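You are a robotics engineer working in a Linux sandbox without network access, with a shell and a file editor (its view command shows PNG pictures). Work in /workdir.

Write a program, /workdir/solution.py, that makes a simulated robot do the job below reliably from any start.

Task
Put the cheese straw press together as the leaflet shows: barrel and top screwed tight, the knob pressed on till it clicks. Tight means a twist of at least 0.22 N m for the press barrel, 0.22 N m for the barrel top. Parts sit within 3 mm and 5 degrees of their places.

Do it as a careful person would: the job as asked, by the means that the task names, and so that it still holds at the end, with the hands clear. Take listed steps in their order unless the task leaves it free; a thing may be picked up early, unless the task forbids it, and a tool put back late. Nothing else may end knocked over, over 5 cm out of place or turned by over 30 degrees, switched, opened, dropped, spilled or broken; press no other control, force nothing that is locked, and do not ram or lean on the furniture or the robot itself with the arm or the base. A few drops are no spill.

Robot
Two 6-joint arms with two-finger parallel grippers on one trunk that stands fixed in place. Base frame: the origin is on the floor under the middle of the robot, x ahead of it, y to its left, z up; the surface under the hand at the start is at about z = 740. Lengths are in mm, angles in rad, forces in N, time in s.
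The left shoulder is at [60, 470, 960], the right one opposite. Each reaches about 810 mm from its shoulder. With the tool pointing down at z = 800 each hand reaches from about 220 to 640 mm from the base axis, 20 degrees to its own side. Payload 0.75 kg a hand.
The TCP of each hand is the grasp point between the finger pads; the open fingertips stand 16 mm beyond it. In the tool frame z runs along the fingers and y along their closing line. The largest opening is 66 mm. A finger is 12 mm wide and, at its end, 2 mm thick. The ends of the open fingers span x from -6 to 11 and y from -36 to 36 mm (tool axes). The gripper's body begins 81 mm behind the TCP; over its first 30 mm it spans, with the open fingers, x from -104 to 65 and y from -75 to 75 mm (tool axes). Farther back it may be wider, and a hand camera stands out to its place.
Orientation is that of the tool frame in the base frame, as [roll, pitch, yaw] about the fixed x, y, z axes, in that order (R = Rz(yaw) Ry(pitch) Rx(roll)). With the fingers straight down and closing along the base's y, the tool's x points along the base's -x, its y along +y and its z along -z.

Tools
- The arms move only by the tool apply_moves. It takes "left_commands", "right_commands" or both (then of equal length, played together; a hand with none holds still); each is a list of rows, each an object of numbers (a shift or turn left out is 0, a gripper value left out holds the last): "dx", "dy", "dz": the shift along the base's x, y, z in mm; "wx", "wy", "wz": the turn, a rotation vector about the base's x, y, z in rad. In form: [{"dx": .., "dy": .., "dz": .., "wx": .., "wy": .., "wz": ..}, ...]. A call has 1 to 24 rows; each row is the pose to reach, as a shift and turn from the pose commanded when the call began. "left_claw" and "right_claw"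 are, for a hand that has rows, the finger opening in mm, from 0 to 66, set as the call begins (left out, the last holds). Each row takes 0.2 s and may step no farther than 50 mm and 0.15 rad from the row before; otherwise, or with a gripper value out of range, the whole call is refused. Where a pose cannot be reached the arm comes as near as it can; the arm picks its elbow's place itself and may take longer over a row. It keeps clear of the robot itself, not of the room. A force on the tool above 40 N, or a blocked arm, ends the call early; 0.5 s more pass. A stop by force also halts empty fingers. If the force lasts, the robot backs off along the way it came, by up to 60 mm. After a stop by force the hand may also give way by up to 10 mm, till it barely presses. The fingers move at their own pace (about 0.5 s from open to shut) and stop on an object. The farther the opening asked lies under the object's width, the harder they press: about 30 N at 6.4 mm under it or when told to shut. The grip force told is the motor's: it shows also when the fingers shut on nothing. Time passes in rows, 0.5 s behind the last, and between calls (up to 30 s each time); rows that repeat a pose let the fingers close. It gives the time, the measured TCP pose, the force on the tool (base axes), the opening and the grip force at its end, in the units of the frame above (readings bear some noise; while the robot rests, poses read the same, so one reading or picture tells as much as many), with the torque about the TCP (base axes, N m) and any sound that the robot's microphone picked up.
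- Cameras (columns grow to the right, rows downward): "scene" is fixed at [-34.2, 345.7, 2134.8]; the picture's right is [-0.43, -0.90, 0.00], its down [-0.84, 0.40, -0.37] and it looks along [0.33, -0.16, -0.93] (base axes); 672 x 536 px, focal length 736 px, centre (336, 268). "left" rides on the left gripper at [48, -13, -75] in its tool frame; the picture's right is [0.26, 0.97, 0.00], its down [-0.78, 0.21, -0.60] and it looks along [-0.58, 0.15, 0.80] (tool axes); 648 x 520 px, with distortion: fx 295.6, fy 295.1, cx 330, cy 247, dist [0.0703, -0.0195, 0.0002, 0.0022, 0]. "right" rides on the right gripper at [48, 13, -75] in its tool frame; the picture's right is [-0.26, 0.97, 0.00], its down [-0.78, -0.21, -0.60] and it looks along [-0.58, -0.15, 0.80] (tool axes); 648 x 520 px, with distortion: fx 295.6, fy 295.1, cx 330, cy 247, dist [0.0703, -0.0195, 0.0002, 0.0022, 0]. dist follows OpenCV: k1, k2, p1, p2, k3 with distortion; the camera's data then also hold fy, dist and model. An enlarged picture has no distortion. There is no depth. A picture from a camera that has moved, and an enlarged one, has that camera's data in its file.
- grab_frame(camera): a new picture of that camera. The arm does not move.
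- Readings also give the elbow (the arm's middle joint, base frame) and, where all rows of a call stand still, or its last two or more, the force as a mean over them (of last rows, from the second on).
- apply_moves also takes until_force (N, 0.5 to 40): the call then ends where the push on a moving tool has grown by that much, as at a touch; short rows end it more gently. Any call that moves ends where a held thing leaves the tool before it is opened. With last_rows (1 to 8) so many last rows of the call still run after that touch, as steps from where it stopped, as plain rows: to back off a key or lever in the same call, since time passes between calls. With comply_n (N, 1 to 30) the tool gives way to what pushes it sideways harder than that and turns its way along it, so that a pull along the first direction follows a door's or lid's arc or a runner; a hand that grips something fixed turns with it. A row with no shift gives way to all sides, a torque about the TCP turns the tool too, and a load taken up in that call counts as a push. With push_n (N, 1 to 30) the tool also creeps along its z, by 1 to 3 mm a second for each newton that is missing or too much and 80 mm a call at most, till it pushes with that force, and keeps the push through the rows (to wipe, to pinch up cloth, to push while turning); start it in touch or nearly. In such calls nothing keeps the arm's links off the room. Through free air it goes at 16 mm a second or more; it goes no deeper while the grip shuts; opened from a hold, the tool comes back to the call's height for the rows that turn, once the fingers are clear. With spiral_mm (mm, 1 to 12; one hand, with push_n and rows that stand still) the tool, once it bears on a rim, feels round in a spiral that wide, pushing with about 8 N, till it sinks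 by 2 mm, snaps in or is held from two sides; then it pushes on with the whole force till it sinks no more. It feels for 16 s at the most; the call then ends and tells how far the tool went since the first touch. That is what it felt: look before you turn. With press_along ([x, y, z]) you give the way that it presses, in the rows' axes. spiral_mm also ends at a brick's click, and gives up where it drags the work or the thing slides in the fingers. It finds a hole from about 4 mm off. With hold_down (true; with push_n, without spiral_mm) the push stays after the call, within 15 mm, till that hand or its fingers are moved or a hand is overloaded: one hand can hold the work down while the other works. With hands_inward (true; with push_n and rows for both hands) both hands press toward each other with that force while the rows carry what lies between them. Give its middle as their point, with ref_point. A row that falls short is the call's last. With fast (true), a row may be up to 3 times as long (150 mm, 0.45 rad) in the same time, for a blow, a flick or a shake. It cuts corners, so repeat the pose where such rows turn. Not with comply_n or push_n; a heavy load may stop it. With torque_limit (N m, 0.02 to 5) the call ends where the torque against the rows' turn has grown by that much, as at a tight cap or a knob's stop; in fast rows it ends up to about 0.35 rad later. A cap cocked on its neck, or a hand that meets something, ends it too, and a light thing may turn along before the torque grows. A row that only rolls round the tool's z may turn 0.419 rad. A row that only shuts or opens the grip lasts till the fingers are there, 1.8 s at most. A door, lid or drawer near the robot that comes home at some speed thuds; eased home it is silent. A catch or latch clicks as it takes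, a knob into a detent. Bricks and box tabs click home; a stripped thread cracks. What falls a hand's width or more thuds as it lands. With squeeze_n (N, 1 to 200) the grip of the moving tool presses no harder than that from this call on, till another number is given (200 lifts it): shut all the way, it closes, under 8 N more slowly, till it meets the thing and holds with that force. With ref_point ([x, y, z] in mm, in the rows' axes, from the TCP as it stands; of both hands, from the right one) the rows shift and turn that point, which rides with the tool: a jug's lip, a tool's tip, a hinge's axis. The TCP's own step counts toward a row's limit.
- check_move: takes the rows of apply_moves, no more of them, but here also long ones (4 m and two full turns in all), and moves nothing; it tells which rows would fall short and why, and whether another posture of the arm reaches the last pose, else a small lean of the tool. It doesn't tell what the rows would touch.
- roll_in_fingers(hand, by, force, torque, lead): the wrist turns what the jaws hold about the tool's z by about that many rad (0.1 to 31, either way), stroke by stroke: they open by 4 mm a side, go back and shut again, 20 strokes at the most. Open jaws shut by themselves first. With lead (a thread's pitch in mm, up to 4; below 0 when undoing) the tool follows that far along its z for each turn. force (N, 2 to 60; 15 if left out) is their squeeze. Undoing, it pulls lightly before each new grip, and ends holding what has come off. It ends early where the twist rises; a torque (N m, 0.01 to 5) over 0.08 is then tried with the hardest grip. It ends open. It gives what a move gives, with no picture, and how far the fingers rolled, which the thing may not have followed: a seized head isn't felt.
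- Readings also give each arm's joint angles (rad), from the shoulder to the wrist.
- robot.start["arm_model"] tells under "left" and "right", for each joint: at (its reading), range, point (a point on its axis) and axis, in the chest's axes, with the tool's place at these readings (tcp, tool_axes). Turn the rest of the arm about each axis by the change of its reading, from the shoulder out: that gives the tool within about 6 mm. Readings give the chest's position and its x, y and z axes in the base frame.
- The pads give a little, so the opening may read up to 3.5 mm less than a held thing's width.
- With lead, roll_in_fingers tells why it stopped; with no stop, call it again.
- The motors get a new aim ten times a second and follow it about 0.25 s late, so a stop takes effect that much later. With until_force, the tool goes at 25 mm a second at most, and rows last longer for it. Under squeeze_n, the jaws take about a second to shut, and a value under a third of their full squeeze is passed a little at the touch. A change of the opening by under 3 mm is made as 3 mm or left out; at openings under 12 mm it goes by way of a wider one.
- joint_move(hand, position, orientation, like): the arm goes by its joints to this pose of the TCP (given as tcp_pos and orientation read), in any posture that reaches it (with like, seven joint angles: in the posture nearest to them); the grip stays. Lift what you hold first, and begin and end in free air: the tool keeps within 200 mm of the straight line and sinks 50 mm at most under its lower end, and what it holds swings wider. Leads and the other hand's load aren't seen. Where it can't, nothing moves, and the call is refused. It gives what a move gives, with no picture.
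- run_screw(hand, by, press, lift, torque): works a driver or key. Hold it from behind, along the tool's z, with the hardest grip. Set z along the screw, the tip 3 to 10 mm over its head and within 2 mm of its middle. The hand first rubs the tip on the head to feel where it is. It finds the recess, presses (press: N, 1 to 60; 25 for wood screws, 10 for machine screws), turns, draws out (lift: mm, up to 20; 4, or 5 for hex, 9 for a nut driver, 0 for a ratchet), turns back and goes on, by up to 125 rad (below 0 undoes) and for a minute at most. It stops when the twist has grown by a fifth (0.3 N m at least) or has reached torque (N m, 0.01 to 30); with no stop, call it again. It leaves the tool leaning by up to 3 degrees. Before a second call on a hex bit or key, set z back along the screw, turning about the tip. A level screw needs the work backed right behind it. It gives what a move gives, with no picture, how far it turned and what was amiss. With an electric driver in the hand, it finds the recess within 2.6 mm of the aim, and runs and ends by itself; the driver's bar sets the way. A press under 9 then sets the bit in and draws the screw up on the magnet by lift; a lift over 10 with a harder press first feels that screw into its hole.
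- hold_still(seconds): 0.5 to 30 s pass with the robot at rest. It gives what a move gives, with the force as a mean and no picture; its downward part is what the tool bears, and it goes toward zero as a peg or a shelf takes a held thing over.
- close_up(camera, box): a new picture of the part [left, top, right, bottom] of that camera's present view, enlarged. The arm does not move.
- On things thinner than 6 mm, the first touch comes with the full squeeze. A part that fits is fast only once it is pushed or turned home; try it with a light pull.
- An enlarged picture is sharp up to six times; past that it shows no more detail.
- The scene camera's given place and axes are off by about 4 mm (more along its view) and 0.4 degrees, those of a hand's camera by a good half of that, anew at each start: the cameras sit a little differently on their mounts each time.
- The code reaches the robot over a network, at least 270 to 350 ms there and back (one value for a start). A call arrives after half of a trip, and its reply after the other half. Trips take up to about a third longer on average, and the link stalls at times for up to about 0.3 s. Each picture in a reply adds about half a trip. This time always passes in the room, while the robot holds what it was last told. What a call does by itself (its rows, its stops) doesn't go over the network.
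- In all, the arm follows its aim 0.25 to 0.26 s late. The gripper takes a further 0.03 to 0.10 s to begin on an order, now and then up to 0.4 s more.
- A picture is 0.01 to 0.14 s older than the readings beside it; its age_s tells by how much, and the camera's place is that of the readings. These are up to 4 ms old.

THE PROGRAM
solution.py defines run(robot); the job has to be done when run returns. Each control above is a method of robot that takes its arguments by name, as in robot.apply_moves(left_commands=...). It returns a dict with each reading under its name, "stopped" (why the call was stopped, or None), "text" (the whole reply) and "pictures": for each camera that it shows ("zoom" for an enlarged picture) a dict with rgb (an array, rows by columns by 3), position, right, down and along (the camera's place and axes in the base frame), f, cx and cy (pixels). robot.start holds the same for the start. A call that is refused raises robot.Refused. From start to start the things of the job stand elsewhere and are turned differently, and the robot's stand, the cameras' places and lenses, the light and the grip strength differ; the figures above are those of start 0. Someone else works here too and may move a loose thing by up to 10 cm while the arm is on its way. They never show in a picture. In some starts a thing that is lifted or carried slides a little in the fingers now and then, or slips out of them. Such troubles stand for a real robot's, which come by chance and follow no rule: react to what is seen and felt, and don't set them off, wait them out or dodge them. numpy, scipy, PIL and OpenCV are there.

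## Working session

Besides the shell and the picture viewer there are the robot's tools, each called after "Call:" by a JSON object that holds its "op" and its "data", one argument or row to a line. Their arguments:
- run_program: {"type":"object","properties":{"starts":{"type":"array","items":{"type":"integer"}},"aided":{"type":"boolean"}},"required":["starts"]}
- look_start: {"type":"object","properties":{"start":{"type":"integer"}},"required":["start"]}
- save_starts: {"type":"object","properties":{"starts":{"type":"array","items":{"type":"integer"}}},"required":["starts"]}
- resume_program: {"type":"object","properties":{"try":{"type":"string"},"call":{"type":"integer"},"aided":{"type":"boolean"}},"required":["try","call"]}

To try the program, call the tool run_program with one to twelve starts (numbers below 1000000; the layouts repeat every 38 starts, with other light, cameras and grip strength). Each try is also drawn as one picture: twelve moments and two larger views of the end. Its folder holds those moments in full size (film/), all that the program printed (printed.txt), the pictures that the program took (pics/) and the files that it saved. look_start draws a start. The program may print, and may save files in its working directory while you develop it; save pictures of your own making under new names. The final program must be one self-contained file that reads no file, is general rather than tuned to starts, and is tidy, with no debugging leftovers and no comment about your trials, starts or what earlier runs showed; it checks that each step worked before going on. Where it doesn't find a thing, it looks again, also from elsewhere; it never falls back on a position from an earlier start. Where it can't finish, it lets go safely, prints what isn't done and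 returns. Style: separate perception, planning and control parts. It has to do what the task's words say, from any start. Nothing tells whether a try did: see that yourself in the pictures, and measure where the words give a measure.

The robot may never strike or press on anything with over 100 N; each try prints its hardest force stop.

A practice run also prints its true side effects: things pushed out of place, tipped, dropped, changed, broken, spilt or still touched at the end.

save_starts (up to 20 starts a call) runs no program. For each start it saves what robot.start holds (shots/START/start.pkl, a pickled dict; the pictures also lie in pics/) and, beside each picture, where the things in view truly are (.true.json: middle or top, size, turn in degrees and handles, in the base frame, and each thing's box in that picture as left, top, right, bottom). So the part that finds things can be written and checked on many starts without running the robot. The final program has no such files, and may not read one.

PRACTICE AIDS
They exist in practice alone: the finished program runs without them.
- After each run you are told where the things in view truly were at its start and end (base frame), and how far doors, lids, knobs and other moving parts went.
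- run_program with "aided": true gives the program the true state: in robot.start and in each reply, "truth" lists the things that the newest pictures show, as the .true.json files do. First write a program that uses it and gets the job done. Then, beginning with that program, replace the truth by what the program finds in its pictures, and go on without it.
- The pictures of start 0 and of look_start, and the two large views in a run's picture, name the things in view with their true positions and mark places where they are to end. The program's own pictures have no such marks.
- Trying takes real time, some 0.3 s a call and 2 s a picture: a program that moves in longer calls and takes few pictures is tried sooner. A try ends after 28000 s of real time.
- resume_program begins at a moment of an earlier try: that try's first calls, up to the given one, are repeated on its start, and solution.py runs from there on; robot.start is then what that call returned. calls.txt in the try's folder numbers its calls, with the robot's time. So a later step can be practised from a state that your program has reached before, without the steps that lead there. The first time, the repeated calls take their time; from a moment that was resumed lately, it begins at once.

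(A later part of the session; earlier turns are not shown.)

```bash
cd /workdir && ls -la src dev runs | head -100 && wc -l src/*.py && cat solution.py && cat dev/live.py
```

```text
dev:
total 3192
drwxr-xr-x 4 agent agent    4096 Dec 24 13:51 .
drwxr-xr-x 8 agent agent    4096 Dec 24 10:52 ..
drwxr-xr-x 2 agent agent    4096 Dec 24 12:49 __pycache__
drwxr-xr-x 2 agent agent    4096 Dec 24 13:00 cal
-rw-r--r-- 1 agent agent 1218723 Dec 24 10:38 cal1.pkl
-rw-r--r-- 1 agent agent    3752 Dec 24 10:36 cal1.py
-rw-r--r-- 1 agent agent    2454 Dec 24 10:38 cal2.py
-rw-r--r-- 1 agent agent    1998 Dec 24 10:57 cal3.pkl
-rw-r--r-- 1 agent agent    1550 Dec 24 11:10 cal3.py
-rw-r--r-- 1 agent agent 1899557 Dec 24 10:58 cal4.pkl
-rw-r--r-- 1 agent agent     409 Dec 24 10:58 cal4.py
-rw-r--r-- 1 agent agent    2933 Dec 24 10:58 cal5.py
-rw-r--r-- 1 agent agent    3074 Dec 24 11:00 cal6.py
-rw-r--r-- 1 agent agent     615 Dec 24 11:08 cal7.py
-rw-r--r-- 1 agent agent     635 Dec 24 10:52 chk.py
-rw-r--r-- 1 agent agent    4308 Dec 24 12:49 collect.py
-rw-r--r-- 1 agent agent    2486 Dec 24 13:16 data.py
-rw-r--r-- 1 agent agent     371 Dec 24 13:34 ed.py
-rw-r--r-- 1 agent agent    7804 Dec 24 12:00 exp.py
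-rw-r--r-- 1 agent agent    1105 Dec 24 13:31 find1.py
-rw-r--r-- 1 agent agent    1079 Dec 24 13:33 find2.py
-rw-r--r-- 1 agent agent    1103 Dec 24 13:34 find3.py
-rw-r--r-- 1 agent agent    1225 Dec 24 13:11 fit1.py
-rw-r--r-- 1 agent agent    1112 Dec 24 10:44 fr.py
-rw-r--r-- 1 agent agent     431 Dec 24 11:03 fr2.py
-rw-r--r-- 1 agent agent    3718 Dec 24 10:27 lib0.py
-rw-r--r-- 1 agent agent    4495 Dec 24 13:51 live.py
-rw-r--r-- 1 agent agent     933 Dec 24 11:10 load.py
-rwxr-xr-x 1 agent agent     218 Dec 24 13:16 par.sh
-rw-r--r-- 1 agent agent     206 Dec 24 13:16 port2.py
-rw-r--r-- 1 agent agent     902 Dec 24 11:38 portraits.py
-rw-r--r-- 1 agent agent    3362 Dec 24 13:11 refine.py
-rw-r--r-- 1 agent agent     570 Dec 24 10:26 sheet.py
-rw-r--r-- 1 agent agent     683 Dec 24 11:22 t.py
-rw-r--r-- 1 agent agent     661 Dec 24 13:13 truefits.py

runs:
total 204
drwxr-xr-x 51 agent agent 4096 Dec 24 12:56 .
drwxr-xr-x  8 agent agent 4096 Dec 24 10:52 ..
drwxr-xr-x  4 agent agent 4096 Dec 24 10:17 002_start0
drwxr-xr-x  4 agent agent 4096 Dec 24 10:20 003_start0
drwxr-xr-x  4 agent agent 4096 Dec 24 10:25 004_start18
drwxr-xr-x  4 agent agent 4096 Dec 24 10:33 005_start0
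drwxr-xr-x  4 agent agent 4096 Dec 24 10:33 005_start18
drwxr-xr-x  4 agent agent 4096 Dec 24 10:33 005_start5
drwxr-xr-x  4 agent agent 4096 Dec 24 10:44 006_start0
drwxr-xr-x  4 agent agent 4096 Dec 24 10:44 006_start18
drwxr-xr-x  4 agent agent 4096 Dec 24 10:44 006_start5
drwxr-xr-x  4 agent agent 4096 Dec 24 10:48 007_start0
drwxr-xr-x  4 agent agent 4096 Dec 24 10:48 007_start18
drwxr-xr-x  4 agent agent 4096 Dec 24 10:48 007_start5
drwxr-xr-x  4 agent agent 4096 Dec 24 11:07 008_start0
drwxr-xr-x  4 agent agent 4096 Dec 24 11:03 008_start18
drwxr-xr-x  4 agent agent 4096 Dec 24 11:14 009_start0
drwxr-xr-x  4 agent agent 4096 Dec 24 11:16 009_start18
drwxr-xr-x  4 agent agent 4096 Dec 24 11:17 009_start5
drwxr-xr-x  4 agent agent 4096 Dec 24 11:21 010_start0
drwxr-xr-x  4 agent agent 4096 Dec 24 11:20 010_start18
drwxr-xr-x  4 agent agent 4096 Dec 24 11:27 011_start0
drwxr-xr-x  4 agent agent 4096 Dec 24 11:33 012_start0
drwxr-xr-x  4 agent agent 4096 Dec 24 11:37 013_start0
drwxr-xr-x  4 agent agent 4096 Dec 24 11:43 014_start0
drwxr-xr-x  4 agent agent 4096 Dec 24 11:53 015_start0
drwxr-xr-x  4 agent agent 4096 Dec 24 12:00 016_start0
drwxr-xr-x  4 agent agent 4096 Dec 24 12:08 017_start0
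drwxr-xr-x  4 agent agent 4096 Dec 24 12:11 018_start0
drwxr-xr-x  4 agent agent 4096 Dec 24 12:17 019_start0
drwxr-xr-x  4 agent agent 4096 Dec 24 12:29 020_start0
drwxr-xr-x  4 agent agent 4096 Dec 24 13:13 021_start0
drwxr-xr-x  4 agent agent 4096 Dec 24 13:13 021_start11
drwxr-xr-x  4 agent agent 4096 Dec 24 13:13 021_start15
drwxr-xr-x  4 agent agent 4096 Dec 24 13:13 021_start3
drwxr-xr-x  4 agent agent 4096 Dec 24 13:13 022_start1
drwxr-xr-x  4 agent agent 4096 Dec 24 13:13 022_start2
drwxr-xr-x  4 agent agent 4096 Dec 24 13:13 022_start4
drwxr-xr-x  4 agent agent 4096 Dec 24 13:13 022_start5
drwxr-xr-x  4 agent agent 4096 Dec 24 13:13 022_start6
drwxr-xr-x  4 agent agent 4096 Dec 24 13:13 022_start7
drwxr-xr-x  4 agent agent 4096 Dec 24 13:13 022_start8
drwxr-xr-x  4 agent agent 4096 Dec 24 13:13 022_start9
drwxr-xr-x  4 agent agent 4096 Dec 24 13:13 023_start10
drwxr-xr-x  4 agent agent 4096 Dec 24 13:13 023_start12
drwxr-xr-x  4 agent agent 4096 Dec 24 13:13 023_start13
drwxr-xr-x  4 agent agent 4096 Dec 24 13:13 023_start14
drwxr-xr-x  4 agent agent 4096 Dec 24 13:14 023_start16
drwxr-xr-x  4 agent agent 4096 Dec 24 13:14 023_start17
drwxr-xr-x  4 agent agent 4096 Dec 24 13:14 023_start18
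drwxr-xr-x  4 agent agent 4096 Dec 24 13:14 023_start19

src:
total 148
drwxr-xr-x 2 agent agent  4096 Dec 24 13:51 .
drwxr-xr-x 8 agent agent  4096 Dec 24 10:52 ..
-rw-r--r-- 1 agent agent  3605 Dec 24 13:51 00_geometry.py
-rw-r--r-- 1 agent agent  4738 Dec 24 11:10 10_kinematics.py
-rw-r--r-- 1 agent agent 15868 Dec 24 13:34 20_shapes.py
-rw-r--r-- 1 agent agent  6557 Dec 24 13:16 30_views.py
   130 src/00_geometry.py
    96 src/10_kinematics.py
   303 src/20_shapes.py
   142 src/30_views.py
   183 src/35_calibration.py
   115 src/40_outline.py
   301 src/45_finding.py
   162 src/50_routes.py
   182 src/55_grasps.py
   230 src/60_control.py
   374 src/65_cell.py
   340 src/70_job.py
  2558 total
import sys; sys.path.insert(0,'/workdir/dev')
from live import *
"""Dev harness: src + cached calibration + comparisons with truth."""
import sys,glob,pickle,time,os,traceback
for _f in sorted(glob.glob('/workdir/src/*.py')): exec(compile(open(_f).read(),_f,'exec'))
np.set_printoptions(precision=1,suppress=True,linewidth=220)
_run=run; _print=print; TR={}; ST={}; CACHE=True
_log=open('log.txt','w',buffering=1)
def log(*a): _print('%4.0f #%d'%(ST.get('t',0),ST.get('n',0)),*a,file=_log)
def print(*a): _print('%4.0f'%ST.get('t',0),*a); log('>>>',*a)
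def key(S): return '%.1f_%.1f'%(S['left_tcp_pos'][0],S['pictures']['scene']['position'][0])
class Spy:
    def __init__(s,r): s.r=r; s.start=r.start; s.Refused=r.Refused
    def __getattr__(s,n):
        f=getattr(s.r,n)
        def g(**k):
            r=f(**k); ST['n']=ST.get('n',0)+1; ST['t']=r.get('time',ST.get('t',0))
            if 'truth' in r and r['pictures']: ST['now']={t['name'].split()[-1]:t for t in r['truth']}; TR.update(ST['now'])
            ex=[l for l in r['text'].split('\n') if l.startswith('heard')]
            if ex or r.get('stopped'): log('   !!',ex,r.get('stopped'))
            return r
        return g
def vs(part):
    t=ST.get('now',{}).get(part.name)
    if t is None: return ''
    return 'err %s tilt %.1f/%s'%(part.middle-t['centre'],math.degrees(part.tilt),t['tilt'])
def snap(tag,fit):
    if not fit.views: return
    v=fit.views[0]; im=v.rgb.copy(); P,T,W=outline(v,fit.part,fit.part.shape.size/20,fit.screens)
    for x in v.project(P)+fit.slips[0]: cv2.circle(im,tuple((x*16).round().astype(int)),14,(0,255,0),-1,cv2.LINE_AA,4)
    cv2.imwrite('f%03d_%s_%s.jpg'%(ST.get('n',0),tag,fit.part.name),im[...,::-1])
def wrapf(name):
    f=globals()[name]
    def g(*a,**k):
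        t=time.process_time(); r=f(*a,**k)
        if r is None: log(name,a[0].name,'None',ST.get('now',{}).get(a[0].name,{}).get('centre'),a[0].middle)
        else: log(name,r.part.name,'%.2f/%.2f'%(r.score,merit(r)),r.part.frame[:3,3],vs(r.part),'%.1fs'%(time.process_time()-t)); snap(name,r)
        return r
    globals()[name]=g
for _n in ('refit','fit_upright','fit_on_axis','fit_held'): wrapf(_n)
_fp=find_parts
def find_parts(names,views,world,area=None):
    r=_fp(names,views,world,area); log('find',names,{n:(round(merit(f),2),f.part.middle.round().tolist(),round(math.degrees(f.part.tilt))) for n,f in r.items()}); return r
def wrapm(cls,name,after=None,before=None):
    f=getattr(cls,name)
    def g(s,*a,**k):
        if before: before(s,*a)
        t=time.process_time(); r=f(s,*a,**k)
        if after: after(s,r,time.process_time()-t,*a)
        return r
    setattr(cls,name,g)
def state(a): return 'F %s Mz %.2f op %.1f'%(a.force,a.torque[2],a.opening)
wrapm(Arm,'line_up',lambda s,r,t,goal,*a:log('  line_up',s.hand,(s.tool-goal)[:3,3],state(s)))
wrapm(Arm,'advance',lambda s,r,t,goal,*a:log('  advance',s.hand,'z %.0f'%goal[2,3],(s.tool-goal)[:3,3],a[1:2],state(s)))
wrapm(Arm,'grip',lambda s,r,t,w:log('  grip',s.hand,r,s.opening,w))
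wrapm(Arm,'feel_in',lambda s,r,t,w:log('  feel_in',r))
wrapm(Press,'twist',lambda s,r,t,tool,a,b,p:log('  twist %.1f push %.0f -> %.2f'%(b,p,r),(s.arm.tool-tool)[:3,3],state(s.arm)))
wrapm(Press,'push_home',lambda s,r,t,f:log('  push_home',s.clicked))
wrapm(Cell,'measure_hold',lambda s,r,t,a:log('  hold',a.hand,transform(inverse(a.hold),PAD),'lean %.1f'%math.degrees(angle_between(a.hold[:3,2],-UP))))
def _plan(name):
    def after(s,r,t,part,*a): log(name,part.name,None if r is None else (r.arm.hand,round(r.cost,1),np.array(r.notes['kind']),r.before),'%.1fs'%t)
    wrapm(Cell,name,after)
_plan('plan_fitting_grasp'); _plan('plan_moving_grasp')
for _n in ('stand','lay_down','hand_over','shift_aside','recover'): wrapm(Cell,_n,before=lambda s,*a,_n=_n:log(_n))
def errors_of(k):
    a=inverse(k.read_stand)@k.stand; b=inverse(k.read_mount)@k.mount
    return np.r_[k.offset,a[:3,3],rotation_vector(a),b[:3,3],rotation_vector(b)]
_cal=Cell.calibrate
def _calibrate(s):
    p='/workdir/dev/cal/%s.pkl'%key(s.rig.robot.start)
    if CACHE and os.path.exists(p):
        c=pickle.load(open(p,'rb'))
        for a in s.arms: a.kin.set_errors(c[a.hand])
        s.rig.scene_error=c['scene']; s.place_leaflet(c['page'])
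    else:
        _cal(s); pickle.dump(dict({a.hand:errors_of(a.kin) for a in s.arms},scene=s.rig.scene_error,page=s.page),open(p,'wb'))
Cell.calibrate=_calibrate
def run(robot):
    try: _run(Spy(robot))
    except Exception: print(traceback.format_exc())
    print('cpu %.0f calls %d'%(time.process_time(),ST['n']))
```

```bash
cd /workdir && cat src/60_control.py src/65_cell.py
```

```text
# ======================================================================================
# Control: the arms
# ======================================================================================

ROW_KEYS = ("dx", "dy", "dz", "wx", "wy", "wz")
STIFFNESS = np.array([43.0, 265.0, 227.0, 10.4, 37.0, 10.4])
JOINT_SCATTER = np.array([0.001, 0.003, 0.002, 0.0015, 0.0015, 0.0015])
AIM_DRIFT = np.array([0.6] * 3 + [0.0015] * 3)
FAST, BRISK, SLOW, CREEP, TURN = (40.0, 0.125), (22.0, 0.08), (8.0, 0.04), (2.0, 0.012), (20.0, 0.14)


class Arm:
    """One arm's readings and its aim, which has to lead the soft joints by their sag and friction."""

    def __init__(self, rig, hand):
        self.rig, self.hand = rig, hand
        self.nominal = Kinematics(rig.robot.start, hand)
        self.kin = Kinematics(rig.robot.start, hand)
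        self.held = self.hold = self.resting = None
        self.wide = self.width = 66.0
        self.friction_trim = np.zeros(6)
        self.read(rig.robot.start)
        self.lose_aim()

    def read(self, reply):
        rough = np.array(reply[self.hand + "_joint angles"])[Kinematics.REAL_JOINTS]
        read = pose(reply[self.hand + "_tcp_pos"], from_rpy(reply[self.hand + "_orientation"]))
        weight = np.array([0.01] * 3 + [1.0] * 3)
        self.joints = rough + np.linalg.lstsq(
            np.vstack([self.nominal.jacobian(rough) * weight[:, None], np.eye(6)]),
            np.concatenate([difference(self.nominal.forward(rough), read) * weight, np.zeros(6)]), rcond=None)[0]
        self.force = np.array(reply.get(self.hand + "_mean force", reply[self.hand + "_ft_force"]))
        self.torque = np.array(reply[self.hand + "_torque"])
        self.opening = reply[self.hand + "_opening"]
        if self.held is not None:
            self.held.frame = self.tool @ self.hold

    @property
    def tool(self):
        return self.kin.forward(self.joints)

    def body(self, joints):
        return np.vstack(arm_balls(self.kin, joints, hand_balls(self.hand, self.opening)))

    def lose_aim(self):
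        """After a stop the aim is known only as far as the readings tell."""
        self.aim = self.joints + self.lead(self.joints, np.zeros(6))
        self.doubt = np.diag([12.0] * 3 + [0.03] * 3) ** 2

    def lead(self, joints, direction):
        """How far the aim has to lie ahead of joints that move in this direction."""
        load = self.kin.weight_torques(joints)
        sag = np.array([0.0, -0.005 - 0.0026 * load[1], -0.0055, -0.012 * load[3], 0.0015 - 0.011 * load[4], 0.0])
        friction = np.array([0.0025, 0.006 + 0.002 * abs(load[1]), 0.0075, 0.0028, 0.0036, 0.0028])
        return sag + (friction + self.friction_trim) * direction

    def strain(self, joints, force, point=None):
        """The further lead with which the tool pushes with a force (N) at a point."""
        return self.kin.jacobian(joints, point)[:3].T @ np.asarray(force, float) / 1000.0 / STIFFNESS

    def send(self, aims, claw=None):
        """Play aims as rows, with more rows where a step is too long."""
        poses = [self.nominal.forward(self.aim)]
        steps = [self.aim]
        for aim in aims:
            step = difference(poses[-1], self.nominal.forward(aim))
            count = int(max(norm(step[:3]) / 47.0, norm(step[3:]) / 0.145)) + 1
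            steps += list(np.linspace(steps[-1], aim, count + 1)[1:])
            poses += [self.nominal.forward(q) for q in steps[-count:]]
        options = {} if claw is None else {self.hand + "_claw": float(np.clip(claw, 0.0, 66.0))}
        for first in range(0, len(steps) - 1, 24):
            rows = [dict(zip(ROW_KEYS, map(float, difference(poses[first], p)))) for p in poses[first + 1:first + 25]]
            reply = self.rig.call("apply_moves", **{self.hand + "_commands": rows}, **options)
            if reply["stopped"]:
                self.lose_aim()
                if "now the measured one" in reply["text"]:
                    self.aim = self.joints.copy()
                raise Trouble("the %s hand was stopped: %s" % (self.hand, reply["stopped"]))
            self.aim = steps[first + len(rows)]

    def pace_path(self, path, pace):
        """Joints along a path, one for each row, gathering and losing speed gently."""
        poses = [self.nominal.forward(q) for q in path]
        steps = [difference(a, b) for a, b in zip(poses, poses[1:])]
        cost = [max(norm(s[:3]) / pace[0], norm(s[3:]) / pace[1], np.abs(b - a).max() / (1.5 * pace[1]), 1e-6)
                for s, a, b in zip(steps, path, path[1:])]
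        along = np.concatenate([[0.0], np.cumsum(cost)])
        for count in itertools.count(1):
            speeds = np.minimum(1.0, np.minimum(0.5 * np.arange(1, count + 1), 0.3 * np.arange(count, 0, -1)))
            if speeds.sum() >= along[-1]:
                marks = np.cumsum(speeds) * along[-1] / speeds.sum()
                return np.array([np.interp(marks, along, column) for column in np.array(path).T]).T

    def follow(self, path, pace=FAST, claw=None, rest=2, free=True, push=None):
        """Take the joints along a path from where they are; in free air, learn from where they end."""
        begin = self.joints
        rows = self.pace_path([begin] + list(path), pace)
        direction, turning_point, aims = np.zeros(6), begin.copy(), []
        for joints in rows:
            moved = joints - turning_point
            fresh = np.abs(moved) > 0.0015
            direction[fresh] = np.sign(moved[fresh])
            turning_point[fresh] = joints[fresh]
            aims.append(joints + self.lead(joints, direction) + (0.0 if push is None else self.strain(joints, push)))
        self.send(aims + aims[-1:] * rest, claw)
        if free and rest > 0:
            self.learn(rows[-1] - self.joints, direction, np.ptp(np.vstack([begin, rows]), axis=0))

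    def learn(self, shortfall, direction, travel):
        """Book what the joints fell short by on the aim, and a little of it on their friction."""
        self.doubt += np.diag(AIM_DRIFT * (0.15 + min(travel.max() / 0.3, 1.0))) ** 2
        jacobian = self.nominal.jacobian(self.joints)
        inverted = np.linalg.pinv(jacobian, 1e-5)
        doubt = inverted @ self.doubt @ inverted.T
        gain = doubt @ np.linalg.inv(doubt + np.diag(np.where(travel > 0.012, JOINT_SCATTER, 4.0 * JOINT_SCATTER)) ** 2)
        self.aim = self.aim - gain @ shortfall
        self.doubt = jacobian @ (doubt - gain @ doubt) @ jacobian.T
        left_over = np.clip(shortfall - gain @ shortfall, -0.004, 0.004)
        self.friction_trim = np.clip(self.friction_trim + 0.2 * (travel > 0.012) * direction * left_over, -0.002, 0.004)

    def straight(self, *goals):
        """Joints along straight ways from pose to pose."""
        path = [self.joints]
        for goal in goals:
            piece = straight_path(self.kin, path[-1], goal)
            if piece is None:
                raise Trouble("the %s hand cannot go straight on from here" % self.hand)
            path += piece
        return path[1:]

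    def glide(self, goal, pace=BRISK, **options):
        self.follow(self.straight(goal), pace, **options)

    def line_up(self, goal, way, tolerance=0.8):
        """Come to a pose along a way, again from a little back until the readings agree with it."""
        self.follow(self.straight(shifted(goal, -12.0 * way), goal), BRISK)
        for _ in range(3):
            error = (goal - self.tool)[:3, 3]
            if norm(np.cross(error, way)) < tolerance and abs(error @ way) < 2.0:
                break
            self.doubt += np.diag(1.5 * AIM_DRIFT) ** 2
            self.follow(self.straight(shifted(goal, -10.0 * way), goal), SLOW)

    def advance(self, goal, way, beyond=0.0, pace=SLOW):
        """Go on to a pose, aiming beyond it, where something may be in the way; tells by how much it fell short."""
        self.glide(shifted(goal, beyond * way), pace, free=False)
        return float((goal - self.tool)[:3, 3] @ way)

    def feel_in(self, goal):
        """Feel round for the way down to a pose, pressing lightly; tells whether the tool got lower."""
        for radius in (1.5, 2.5, 3.5, 4.5):
            level = shifted(goal, UP * (self.tool[2, 3] - goal[2, 3]))
            circle = [shifted(level, radius * heading(turn)) for turn in np.linspace(0.0, 2 * math.pi, 9)]
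            self.follow(self.straight(*circle, level), CREEP, free=False, push=-3.0 * UP)
            if self.advance(goal, -UP, 2.0) < 3.0:
                return True
        return False

    def back_off(self, way, length):
        """Go straight along a way, as much of the length as the arm can."""
        for share in (1.0, 0.7, 0.4, 0.2):
            path = straight_path(self.kin, self.joints, shifted(self.tool, share * length * way))
            if path is not None and path[-1][2] > min(0.3, self.joints[2] - 0.05):
                return self.follow(path, BRISK, rest=1)

    def set_claw(self, opening):
        """Open or shut the fingers while the arm stays where it is, without strain."""
        rows = 3 + int(abs(self.opening - opening) / 25.0)
        self.send([self.joints + self.lead(self.joints, np.zeros(6))] * rows, opening)

    def grip(self, width):
        """Shut the fingers; tells whether they met something of this width."""
        self.set_claw(0.0)
        for _ in range(2):
            if self.opening > width + 1.5:
                self.set_claw(0.0)
        return width - 4.5 < self.opening < width + 2.0

    def let_go(self):
        self.held = None
        self.set_claw(self.wide)
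        if self.opening < self.wide - 3.0:
            self.set_claw(self.wide)


class Rig:
    """The link to the robot: its arms, its cameras and its microphone."""

    def __init__(self, robot):
        self.robot = robot
        self.arms = {hand: Arm(self, hand) for hand in HANDS}
        self.scene_error = np.eye(4)
        self.reply = robot.start
        self.wood = {}
        self.sounds = []

    def call(self, tool, **arguments):
        self.reply = getattr(self.robot, tool)(**arguments)
        for arm in self.arms.values():
            arm.read(self.reply)
        self.sounds += [line for line in self.reply["text"].splitlines() if line.startswith("heard")]
        return self.reply

    def camera_frame(self, camera):
        if camera == "scene":
            return picture_pose(self.robot.start["pictures"]["scene"]) @ self.scene_error
        return self.arms[camera].tool @ self.arms[camera].kin.mount

    def look(self, camera, points=None, margin=0.0):
        """A picture, enlarged to take in just these points and a margin (mm) round them."""
        lens = self.robot.start["pictures"][camera]
        if points is None:
            picture = undistorted(self.robot.grab_frame(camera=camera)["pictures"][camera])
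        else:
            box = zoom_box(lens, transform(inverse(self.camera_frame(camera)), np.atleast_2d(points)), margin)
            picture = self.robot.close_up(camera=camera, box=box)["pictures"]["zoom"]
        if camera == "scene":
            view = View(picture, camera)
            view.frame = view.read_frame @ self.scene_error
        else:
            arm = self.arms[camera]
            view = View(picture, camera, arm.nominal, arm.joints)
            place_view(view, arm.kin)
            cover_fingers(view, arm.opening)
        view.wood = self.wood.get(camera)
        return view




# ======================================================================================
# Control: getting about, looking for things and handling loose parts
# ======================================================================================

class Cell:
    """The two arms at the table.  One works at a time; the other rests unless it holds something."""

    def __init__(self, robot):
        self.rig, self.world = Rig(robot), World()
        self.left, self.right = self.arms = [self.rig.arms[hand] for hand in HANDS]
        self.page = None
        self.last_seen = {}
        for arm in self.arms:
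            arm.resting = resting_joints(arm, self.world.obstacles(), self.rig.camera_frame("scene")[:3, 3])

    # ---- getting about ----

    def other(self, arm):
        return self.right if arm is self.left else self.left

    def space(self, arm, opening=None, but=(), laden=True, now=False):
        """The room for an arm: as it is now, or once the other arm has made way."""
        other = self.other(arm)
        body = Balls(other.body(other.joints if now or other.held is not None else other.resting))
        load = transform(arm.hold, arm.held.shape.rims) if laden and arm.held is not None else None
        return Space(arm, self.world.obstacles([*but, arm.held]) + [body], opening, load)

    def neighbours(self, *but):
        return [part for part in self.world.parts.values() if part.frame is not None and part not in but]

    def go(self, arm, joints, claw=None):
        path = plan_route(self.space(arm, max(claw or 0.0, arm.opening), now=True), arm.joints, joints)
        if path is None:
            raise Trouble("there is no free way for the %s arm" % arm.hand)
        arm.follow(path, claw=claw, rest=3)

    def rest(self, arm):
        if np.abs(arm.joints - arm.resting).max() > 0.08:
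            self.go(arm, arm.resting)

    def travel(self, arm, joints, claw=None):
        if self.other(arm).held is None:
            self.rest(self.other(arm))
        self.go(arm, joints, claw)

    def go_and_see(self, arm, point, distances, **options):
        """Take a hand's camera to where it sees a point, from the least distance that there is room for."""
        for distance in distances:
            for joints in vantages(self.space(arm, 66.0), arm.joints, point, distance, **options):
                self.travel(arm, joints, 66.0)
                return True
        return False

    # ---- finding out where things are ----

    def calibrate(self):
        """Look at the leaflet from many postures, and work out the arms' and cameras' errors from that."""
        for arm in self.arms:
            self.rest(arm)
        whole = self.rig.look("scene")
        sheet = guess_leaflet(whole)
        corners = [[x * LEAFLET_WIDTH, y * LEAFLET_LENGTH, 0.0] for x in (-0.5, 0.5) for y in (0.0, 1.0)]
        reference = self.rig.look("scene", transform(sheet, corners), 40.0)
        views = []
        for attempt in range(3):
            for arm in self.arms:
                for joints in leaflet_stations(self.space(arm), sheet, 10, attempt):
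                    with contextlib.suppress(Trouble):
                        self.travel(arm, joints)
                        views.append(self.rig.look(arm.hand))
            matches = match_print(reference, views, sheet)
            if min(sum(match[0].camera == hand for match in matches) for hand in HANDS) < 6:
                continue
            self.rig.scene_error, page, misfit = calibrate(reference, matches, {a.hand: a.kin for a in self.arms}, sheet)
            if misfit < 0.4:
                whole.frame = whole.read_frame @ self.rig.scene_error
                self.place_leaflet(centre_leaflet(page, [match[0] for match in matches] + [whole]))
                return
        raise Trouble("the cameras could not be calibrated on the leaflet")

    def place_leaflet(self, page):
        self.page = page
        self.world.leaflet = Block(page @ pose([0.0, LEAFLET_LENGTH / 2.0, -100.0]),
                                   [LEAFLET_WIDTH + 20.0, LEAFLET_LENGTH + 20.0, 210.0])

    def wide_look(self, camera, points=None, margin=0.0):
        """A picture to search in, with the arms and the leaflet left out."""
        view = self.rig.look(camera, points, margin)
        view.cover(leaflet_corners(self.page))
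        for arm in self.arms:
            if arm.hand != camera:
                view.cover_balls(arm.body(arm.joints))
        return view

    def scene_views(self):
        for arm in self.arms:
            self.rest(arm)
        return [self.wide_look("scene", [x, y, TABLE_Z + 20.0], 170.0) for x in (370.0, 620.0)
                for y in (-280.0, 0.0, 280.0, 560.0)]

    def hand_view(self, point, distances, points=None, margin=0.0):
        """A picture of a place by the nearer free hand that can get a view of it, in a list."""
        def effort(arm):
            return norm(point - arm.kin.shoulder) + 0.3 * norm(point - arm.tool[:3, 3])

        for arm in sorted(self.arms, key=effort):
            if arm.held is None and self.go_and_see(arm, point, distances):
                return [self.wide_look(arm.hand, points, margin)]
        return []

    def survey(self):
        """Find the table, the boards and all the parts."""
        views = self.scene_views()
        for arm, places in ((self.right, ((340, -200), (600, -200), (330, 0))),
                            (self.left, ((340, 500), (600, 500), (600, 150), (340, 150)))):
            for x, y in places:
                point = np.array([x, y, TABLE_Z])
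                swing = bearing(arm.kin, point)
                if self.go_and_see(arm, point, (400.0,), swings=(-swing, 0.0, -swing / 2.0)):
                    views.append(self.wide_look(arm.hand))
        self.rig.wood = wood_shades(views)
        for view in views:
            view.wood = self.rig.wood[view.camera]
        self.world.table_low, self.world.table_high = find_table(views)
        self.world.boards = find_boards(views, self.world)
        self.search(views)

    def lose(self, part):
        self.last_seen[part.name], part.frame = part.middle, None

    def search(self, views=()):
        """Look, from more and more places, until every part is found."""
        views, tried, area = list(views), [], None
        for attempt in range(16):
            missing = [name for name, part in self.world.parts.items() if part.frame is None]
            for name, fit in find_parts(missing, views, self.world, area).items() if views else ():
                if merit(fit) < SURE_FIT:
                    views += self.hand_view(fit.part.middle, (230.0, 300.0, 380.0), fit.part.rims, 30.0)
                    fit = refit(fit.part, views[-1:], self.world)
                if fit is not None and merit(fit) > POOR_FIT:
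                    self.world.parts[name].frame = fit.part.frame
                    missing.remove(name)
            if not missing:
                return
            if attempt % 6 == 2:
                views, area = views[-4:] + self.scene_views(), None
            else:
                tried.append(least_seen(views, self.world, self.last_seen.get(missing[0]), tried))
                views += self.hand_view(tried[-1], (340.0, 420.0))
                area = (tried[-1][:2] - 240.0, tried[-1][:2] + 240.0)
        raise Trouble("the %s cannot be found" % " and the ".join(missing))

    def inspect(self, arm, part):
        """Look closely at a part; if it has gone, search for it.  Tells whether it lay where it was thought to."""
        view = self.rig.look(arm.hand, part.rims, 14.0)
        screens = [other for other in self.neighbours(part) if other.distance(part.rims).min() < 60.0]
        fit = refit(part, [view], self.world, screens)
        if fit is not None:
            part.frame = fit.part.frame
            return True
        self.lose(part)
        self.search()
        return norm(part.middle - self.last_seen[part.name]) < 6.0

    def measure_hold(self, arm):
        """See how the part lies in the fingers."""
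        self.check_hold(arm)
        view = self.rig.look(arm.hand, arm.held.rims, 10.0)
        view.doubt = 0.1
        fit = fit_held(arm.held, view)
        if fit.score > 0.33:
            arm.hold = inverse(view.tool) @ fit.part.frame
            arm.held.frame = arm.tool @ arm.hold

    def check_hold(self, arm):
        if arm.held is not None and arm.opening < arm.width - 6.0:
            part, arm.held = arm.held, None
            self.lose(part)
            raise Trouble("the %s has slipped out of the fingers" % part.name)

    # ---- handling loose parts ----

    def plan_grasp(self, arm, part, aims, width, usable=None):
        shun = self.neighbours(part) + self.world.boards * bool(part.rims[:, 2].min() < TABLE_Z + 5.0)
        return best_aim(arm, aims, self.space(arm, opening_for(width)), shun, usable=usable)

    def plan_fitting_grasp(self, part):
        """The left hand's grasp from straight above the part's top, with which it is put on."""
        grip = GRIPS[part.name]
        if squared_frame(part, self.left.kin)[2, 2] < 0.75:
            return None
        return self.plan_grasp(self.left, part, grasp_aims(part, self.left.kin, (0.0,), (grip.fitting,), grip.width), grip.width)

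    def plan_moving_grasp(self, part, spots):
        """A grasp by either hand after which the part can be stood on one of some spots, or be handed over."""
        grip, upright = GRIPS[part.name], squared_frame(part, self.left.kin)[2, 2]
        plans = []
        for arm in self.arms:
            if upright < -0.75 and grip.upturned is not None:
                aims = grasp_aims(part, arm.kin, [math.pi - lean for lean in STANDING_LEANS[:4]], (grip.upturned,),
                                  grip.upturned_width)
                plans.append(self.plan_grasp(arm, part, aims, grip.upturned_width))
                continue
            space, known = self.space(arm, opening_for(grip.width), but=[part]), {}

            def can_stand(aim):
                if aim.notes["kind"] not in known:
                    known[aim.notes["kind"]] = plan_standing(arm, aim.notes["hold"], spots, space) is not None
                return known[aim.notes["kind"]]

            heights = grip.moving if upright < 0.75 or part.name != "plunger" else (grip.fitting,) + grip.moving
            aims = grasp_aims(part, arm.kin, STANDING_LEANS if upright > 0.75 else LYING_LEANS, heights, grip.width)
            plans.append(self.plan_grasp(arm, part, aims, grip.width, can_stand))
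        return min(filter(None, plans), key=lambda plan: plan.cost, default=None)

    def pick(self, part, planner):
        """Go to the part, look at it again and take it, as a planner says; False if that finds no grasp."""
        grasp = planner()
        for _ in range(5):
            if grasp is None:
                return False
            arm = grasp.arm
            arm.wide = opening_for(grasp.notes["width"])
            self.travel(arm, grasp.before, arm.wide)
            if self.inspect(arm, part) and norm((arm.tool - arm.kin.forward(grasp.before))[:3, 3]) > 12.0:
                self.travel(arm, grasp.before, arm.wide)
            grasp = planner()
            if (grasp is not None and grasp.arm is arm and np.abs(grasp.before - arm.joints).max() < 0.3
                    and norm((arm.tool - arm.kin.forward(grasp.before))[:3, 3]) < 14.0):
                self.close_in(part, grasp)
                arm.follow(raised(arm.kin, arm.joints, LIFT) or raised(arm.kin, arm.joints, LIFT / 3.0) or [arm.joints], BRISK)
                self.check_hold(arm)
                return True
        raise Trouble("the %s does not stay where it is seen" % part.name)

    def close_in(self, part, grasp):
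        """From just before a grasp, go in and shut the fingers."""
        arm, way = grasp.arm, -unit(grasp.back)
        arm.line_up(shifted(grasp.tool, -28.0 * way), way, 1.0)
        short = arm.advance(grasp.tool, way)
        if short > 1.5:
            short = arm.advance(grasp.tool, way, min(short + 1.0, 4.0))
        if short > 4.0:
            raise Trouble("the fingers do not get round the %s" % part.name)
        if not arm.grip(grasp.notes["width"]):
            raise Trouble("the fingers shut to %.0f mm on the %s" % (arm.opening, part.name))
        slip = transform(inverse(arm.tool), grasp.tool[:3, 3]) * [1.0, 0.0, 1.0]
        arm.held, arm.hold, arm.width = part, shifted(grasp.notes["hold"], slip), arm.opening
        part.frame = arm.tool @ arm.hold

    def spots_for(self, part):
        return free_spots(self.world, part, self.left.kin, self.neighbours(part))

    def stand(self, arm, spots):
        """Stand the held part upright on one of some spots, and let go of it."""
        part = arm.held
        self.measure_hold(arm)
        plan = plan_standing(arm, arm.hold, spots, self.space(arm, arm.wide, laden=False), self.neighbours(part))
        if plan is None:
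            raise Trouble("there is no way to stand the %s up" % part.name)
        self.travel(arm, plan.before)
        self.measure_hold(arm)
        tool = upright_tool(arm.tool, arm.hold, plan.notes["place"])
        arm.line_up(shifted(tool, 12.0 * UP), -UP, 3.0)
        if arm.advance(tool, -UP, 1.5) > 1.0:
            arm.advance(tool, -UP, 4.0)
        self.release(arm)
        part.frame = pose(np.append(part.frame[:2, 3], plan.notes["place"][2]),
                          turn_onto(part.frame[:3, 2], UP) @ part.frame[:3, :3])

    def lay_down(self, arm):
        """Put the held part on a free spot as it lies in the fingers."""
        part, space = arm.held, self.space(arm, arm.wide, laden=False)
        aims = []
        for (cost, spot), turn in itertools.product(self.spots_for(part)[:40], np.linspace(-1.5, 1.5, 7)):
            tool = pose(spot, tool_axes(bearing(arm.kin, spot) + turn, 0.2))
            rims = transform(tool @ arm.hold, part.shape.rims)
            tool = shifted(tool, (spot[2] - rims[:, 2].min()) * UP)
            if min(other.distance(rims).min() for other in self.neighbours(part)) > 20.0:
                aims.append(Aim(cost, tool, LIFT * UP))
        plan = best_aim(arm, aims, space)
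        if plan is None:
            raise Trouble("there is no place to lay the %s down" % part.name)
        self.travel(arm, plan.before)
        arm.advance(plan.tool, -UP, 2.0)
        self.release(arm)
        self.lose(part)

    def release(self, arm):
        self.check_hold(arm)
        arm.let_go()
        arm.back_off(-arm.tool[:3, 2], STAND_OFF)

    def hand_over(self, giver):
        """Pass a part that is held by its foot to the other hand, which takes it by its top."""
        part, taker = giver.held, self.other(giver)
        grip = GRIPS[part.name]
        taker.wide = opening_for(grip.width)

        def plan_taking(frame, tool):
            return best_aim(taker, taking_aims(frame, tool, grip), Space(taker, self.world.obstacles([part]), taker.wide))

        self.measure_hold(giver)
        plan = best_aim(giver, giving_aims(giver.hold, taker), self.space(giver), margin=30.0,
                        usable=lambda aim: plan_taking(aim.notes["frame"], aim.tool) is not None)
        if plan is None:
            raise Trouble("there is no way to hand the %s over" % part.name)
        self.travel(giver, plan.before)
        giver.glide(plan.tool)
        for _ in range(2):
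            self.measure_hold(giver)
            grasp = plan_taking(part.frame, giver.tool)
            if grasp is None:
                raise Trouble("the other hand cannot reach the %s" % part.name)
            self.travel(taker, grasp.before, taker.wide)
        fit = Fit(part, [self.rig.look(taker.hand, part.rims, 10.0)], pose_spread(1.5, 0.02)).settle(ROUGH_REACHES[3:])
        self.close_in(part, (fit.score > 0.4 and plan_taking(fit.part.frame, giver.tool)) or grasp)
        self.release(giver)
        self.rest(giver)

    def restand(self, part, spots):
        """Stand a part upright on one of the spots that a function gives; False if it cannot be taken."""
        if not self.pick(part, lambda: self.plan_moving_grasp(part, spots())):
            return False
        arm = self.left if self.left.held is part else self.right
        if arm.hold[2, 2] > 0.5:
            self.hand_over(arm)
            arm = self.other(arm)
        self.stand(arm, spots())
        return True

    def shift_aside(self, part, loose):
        """Stand the loose part that lies nearest to a part elsewhere."""
        others = [other for other in loose if other is not part]
        nearest = min(others, key=lambda other: other.distance(part.rims).min(), default=None)
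        if nearest is None or nearest.distance(part.rims).min() > 150.0 or not self.restand(
                nearest, lambda: [entry for entry in self.spots_for(nearest) if norm(entry[1] - part.middle) > 150.0]):
            raise Trouble("there is no way to get at the %s" % part.name)

    @staticmethod
    def is_covered(part, loose):
        """Whether another loose part leans on this one."""
        return any(other is not part and other.tilt > 0.1 and other.distance(part.rims).min() < 4.0
                   and other.middle[2] > part.middle[2] for other in loose)

    def fetch(self, part, loose):
        """Get a part into the left hand, held from straight above its top."""
        for _ in range(5):
            covered = self.is_covered(part, loose)
            if not covered and self.pick(part, lambda: self.plan_fitting_grasp(part)):
                return
            if covered or not self.restand(part, lambda: self.spots_for(part)):
                self.shift_aside(part, loose)
        raise Trouble("the %s cannot be taken from above" % part.name)

    def recover(self):
        """Get both hands empty and clear, and find again what has been lost."""
        self.rig.call("hold_still", seconds=0.8)
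        for arm in self.arms:
            with contextlib.suppress(Trouble):
                self.check_hold(arm)
            if arm.held is None:
                arm.let_go()
            if self.space(arm, laden=False).clearance([arm.joints])[0] < 25.0 or arm.held is not None:
                arm.back_off(UP if arm.held is not None else -arm.tool[:3, 2], STAND_OFF)
        for arm in self.arms:
            if arm.held is not None:
                try:
                    self.stand(arm, self.spots_for(arm.held))
                except Trouble:
                    self.check_hold(arm)
                    self.lay_down(arm)
```

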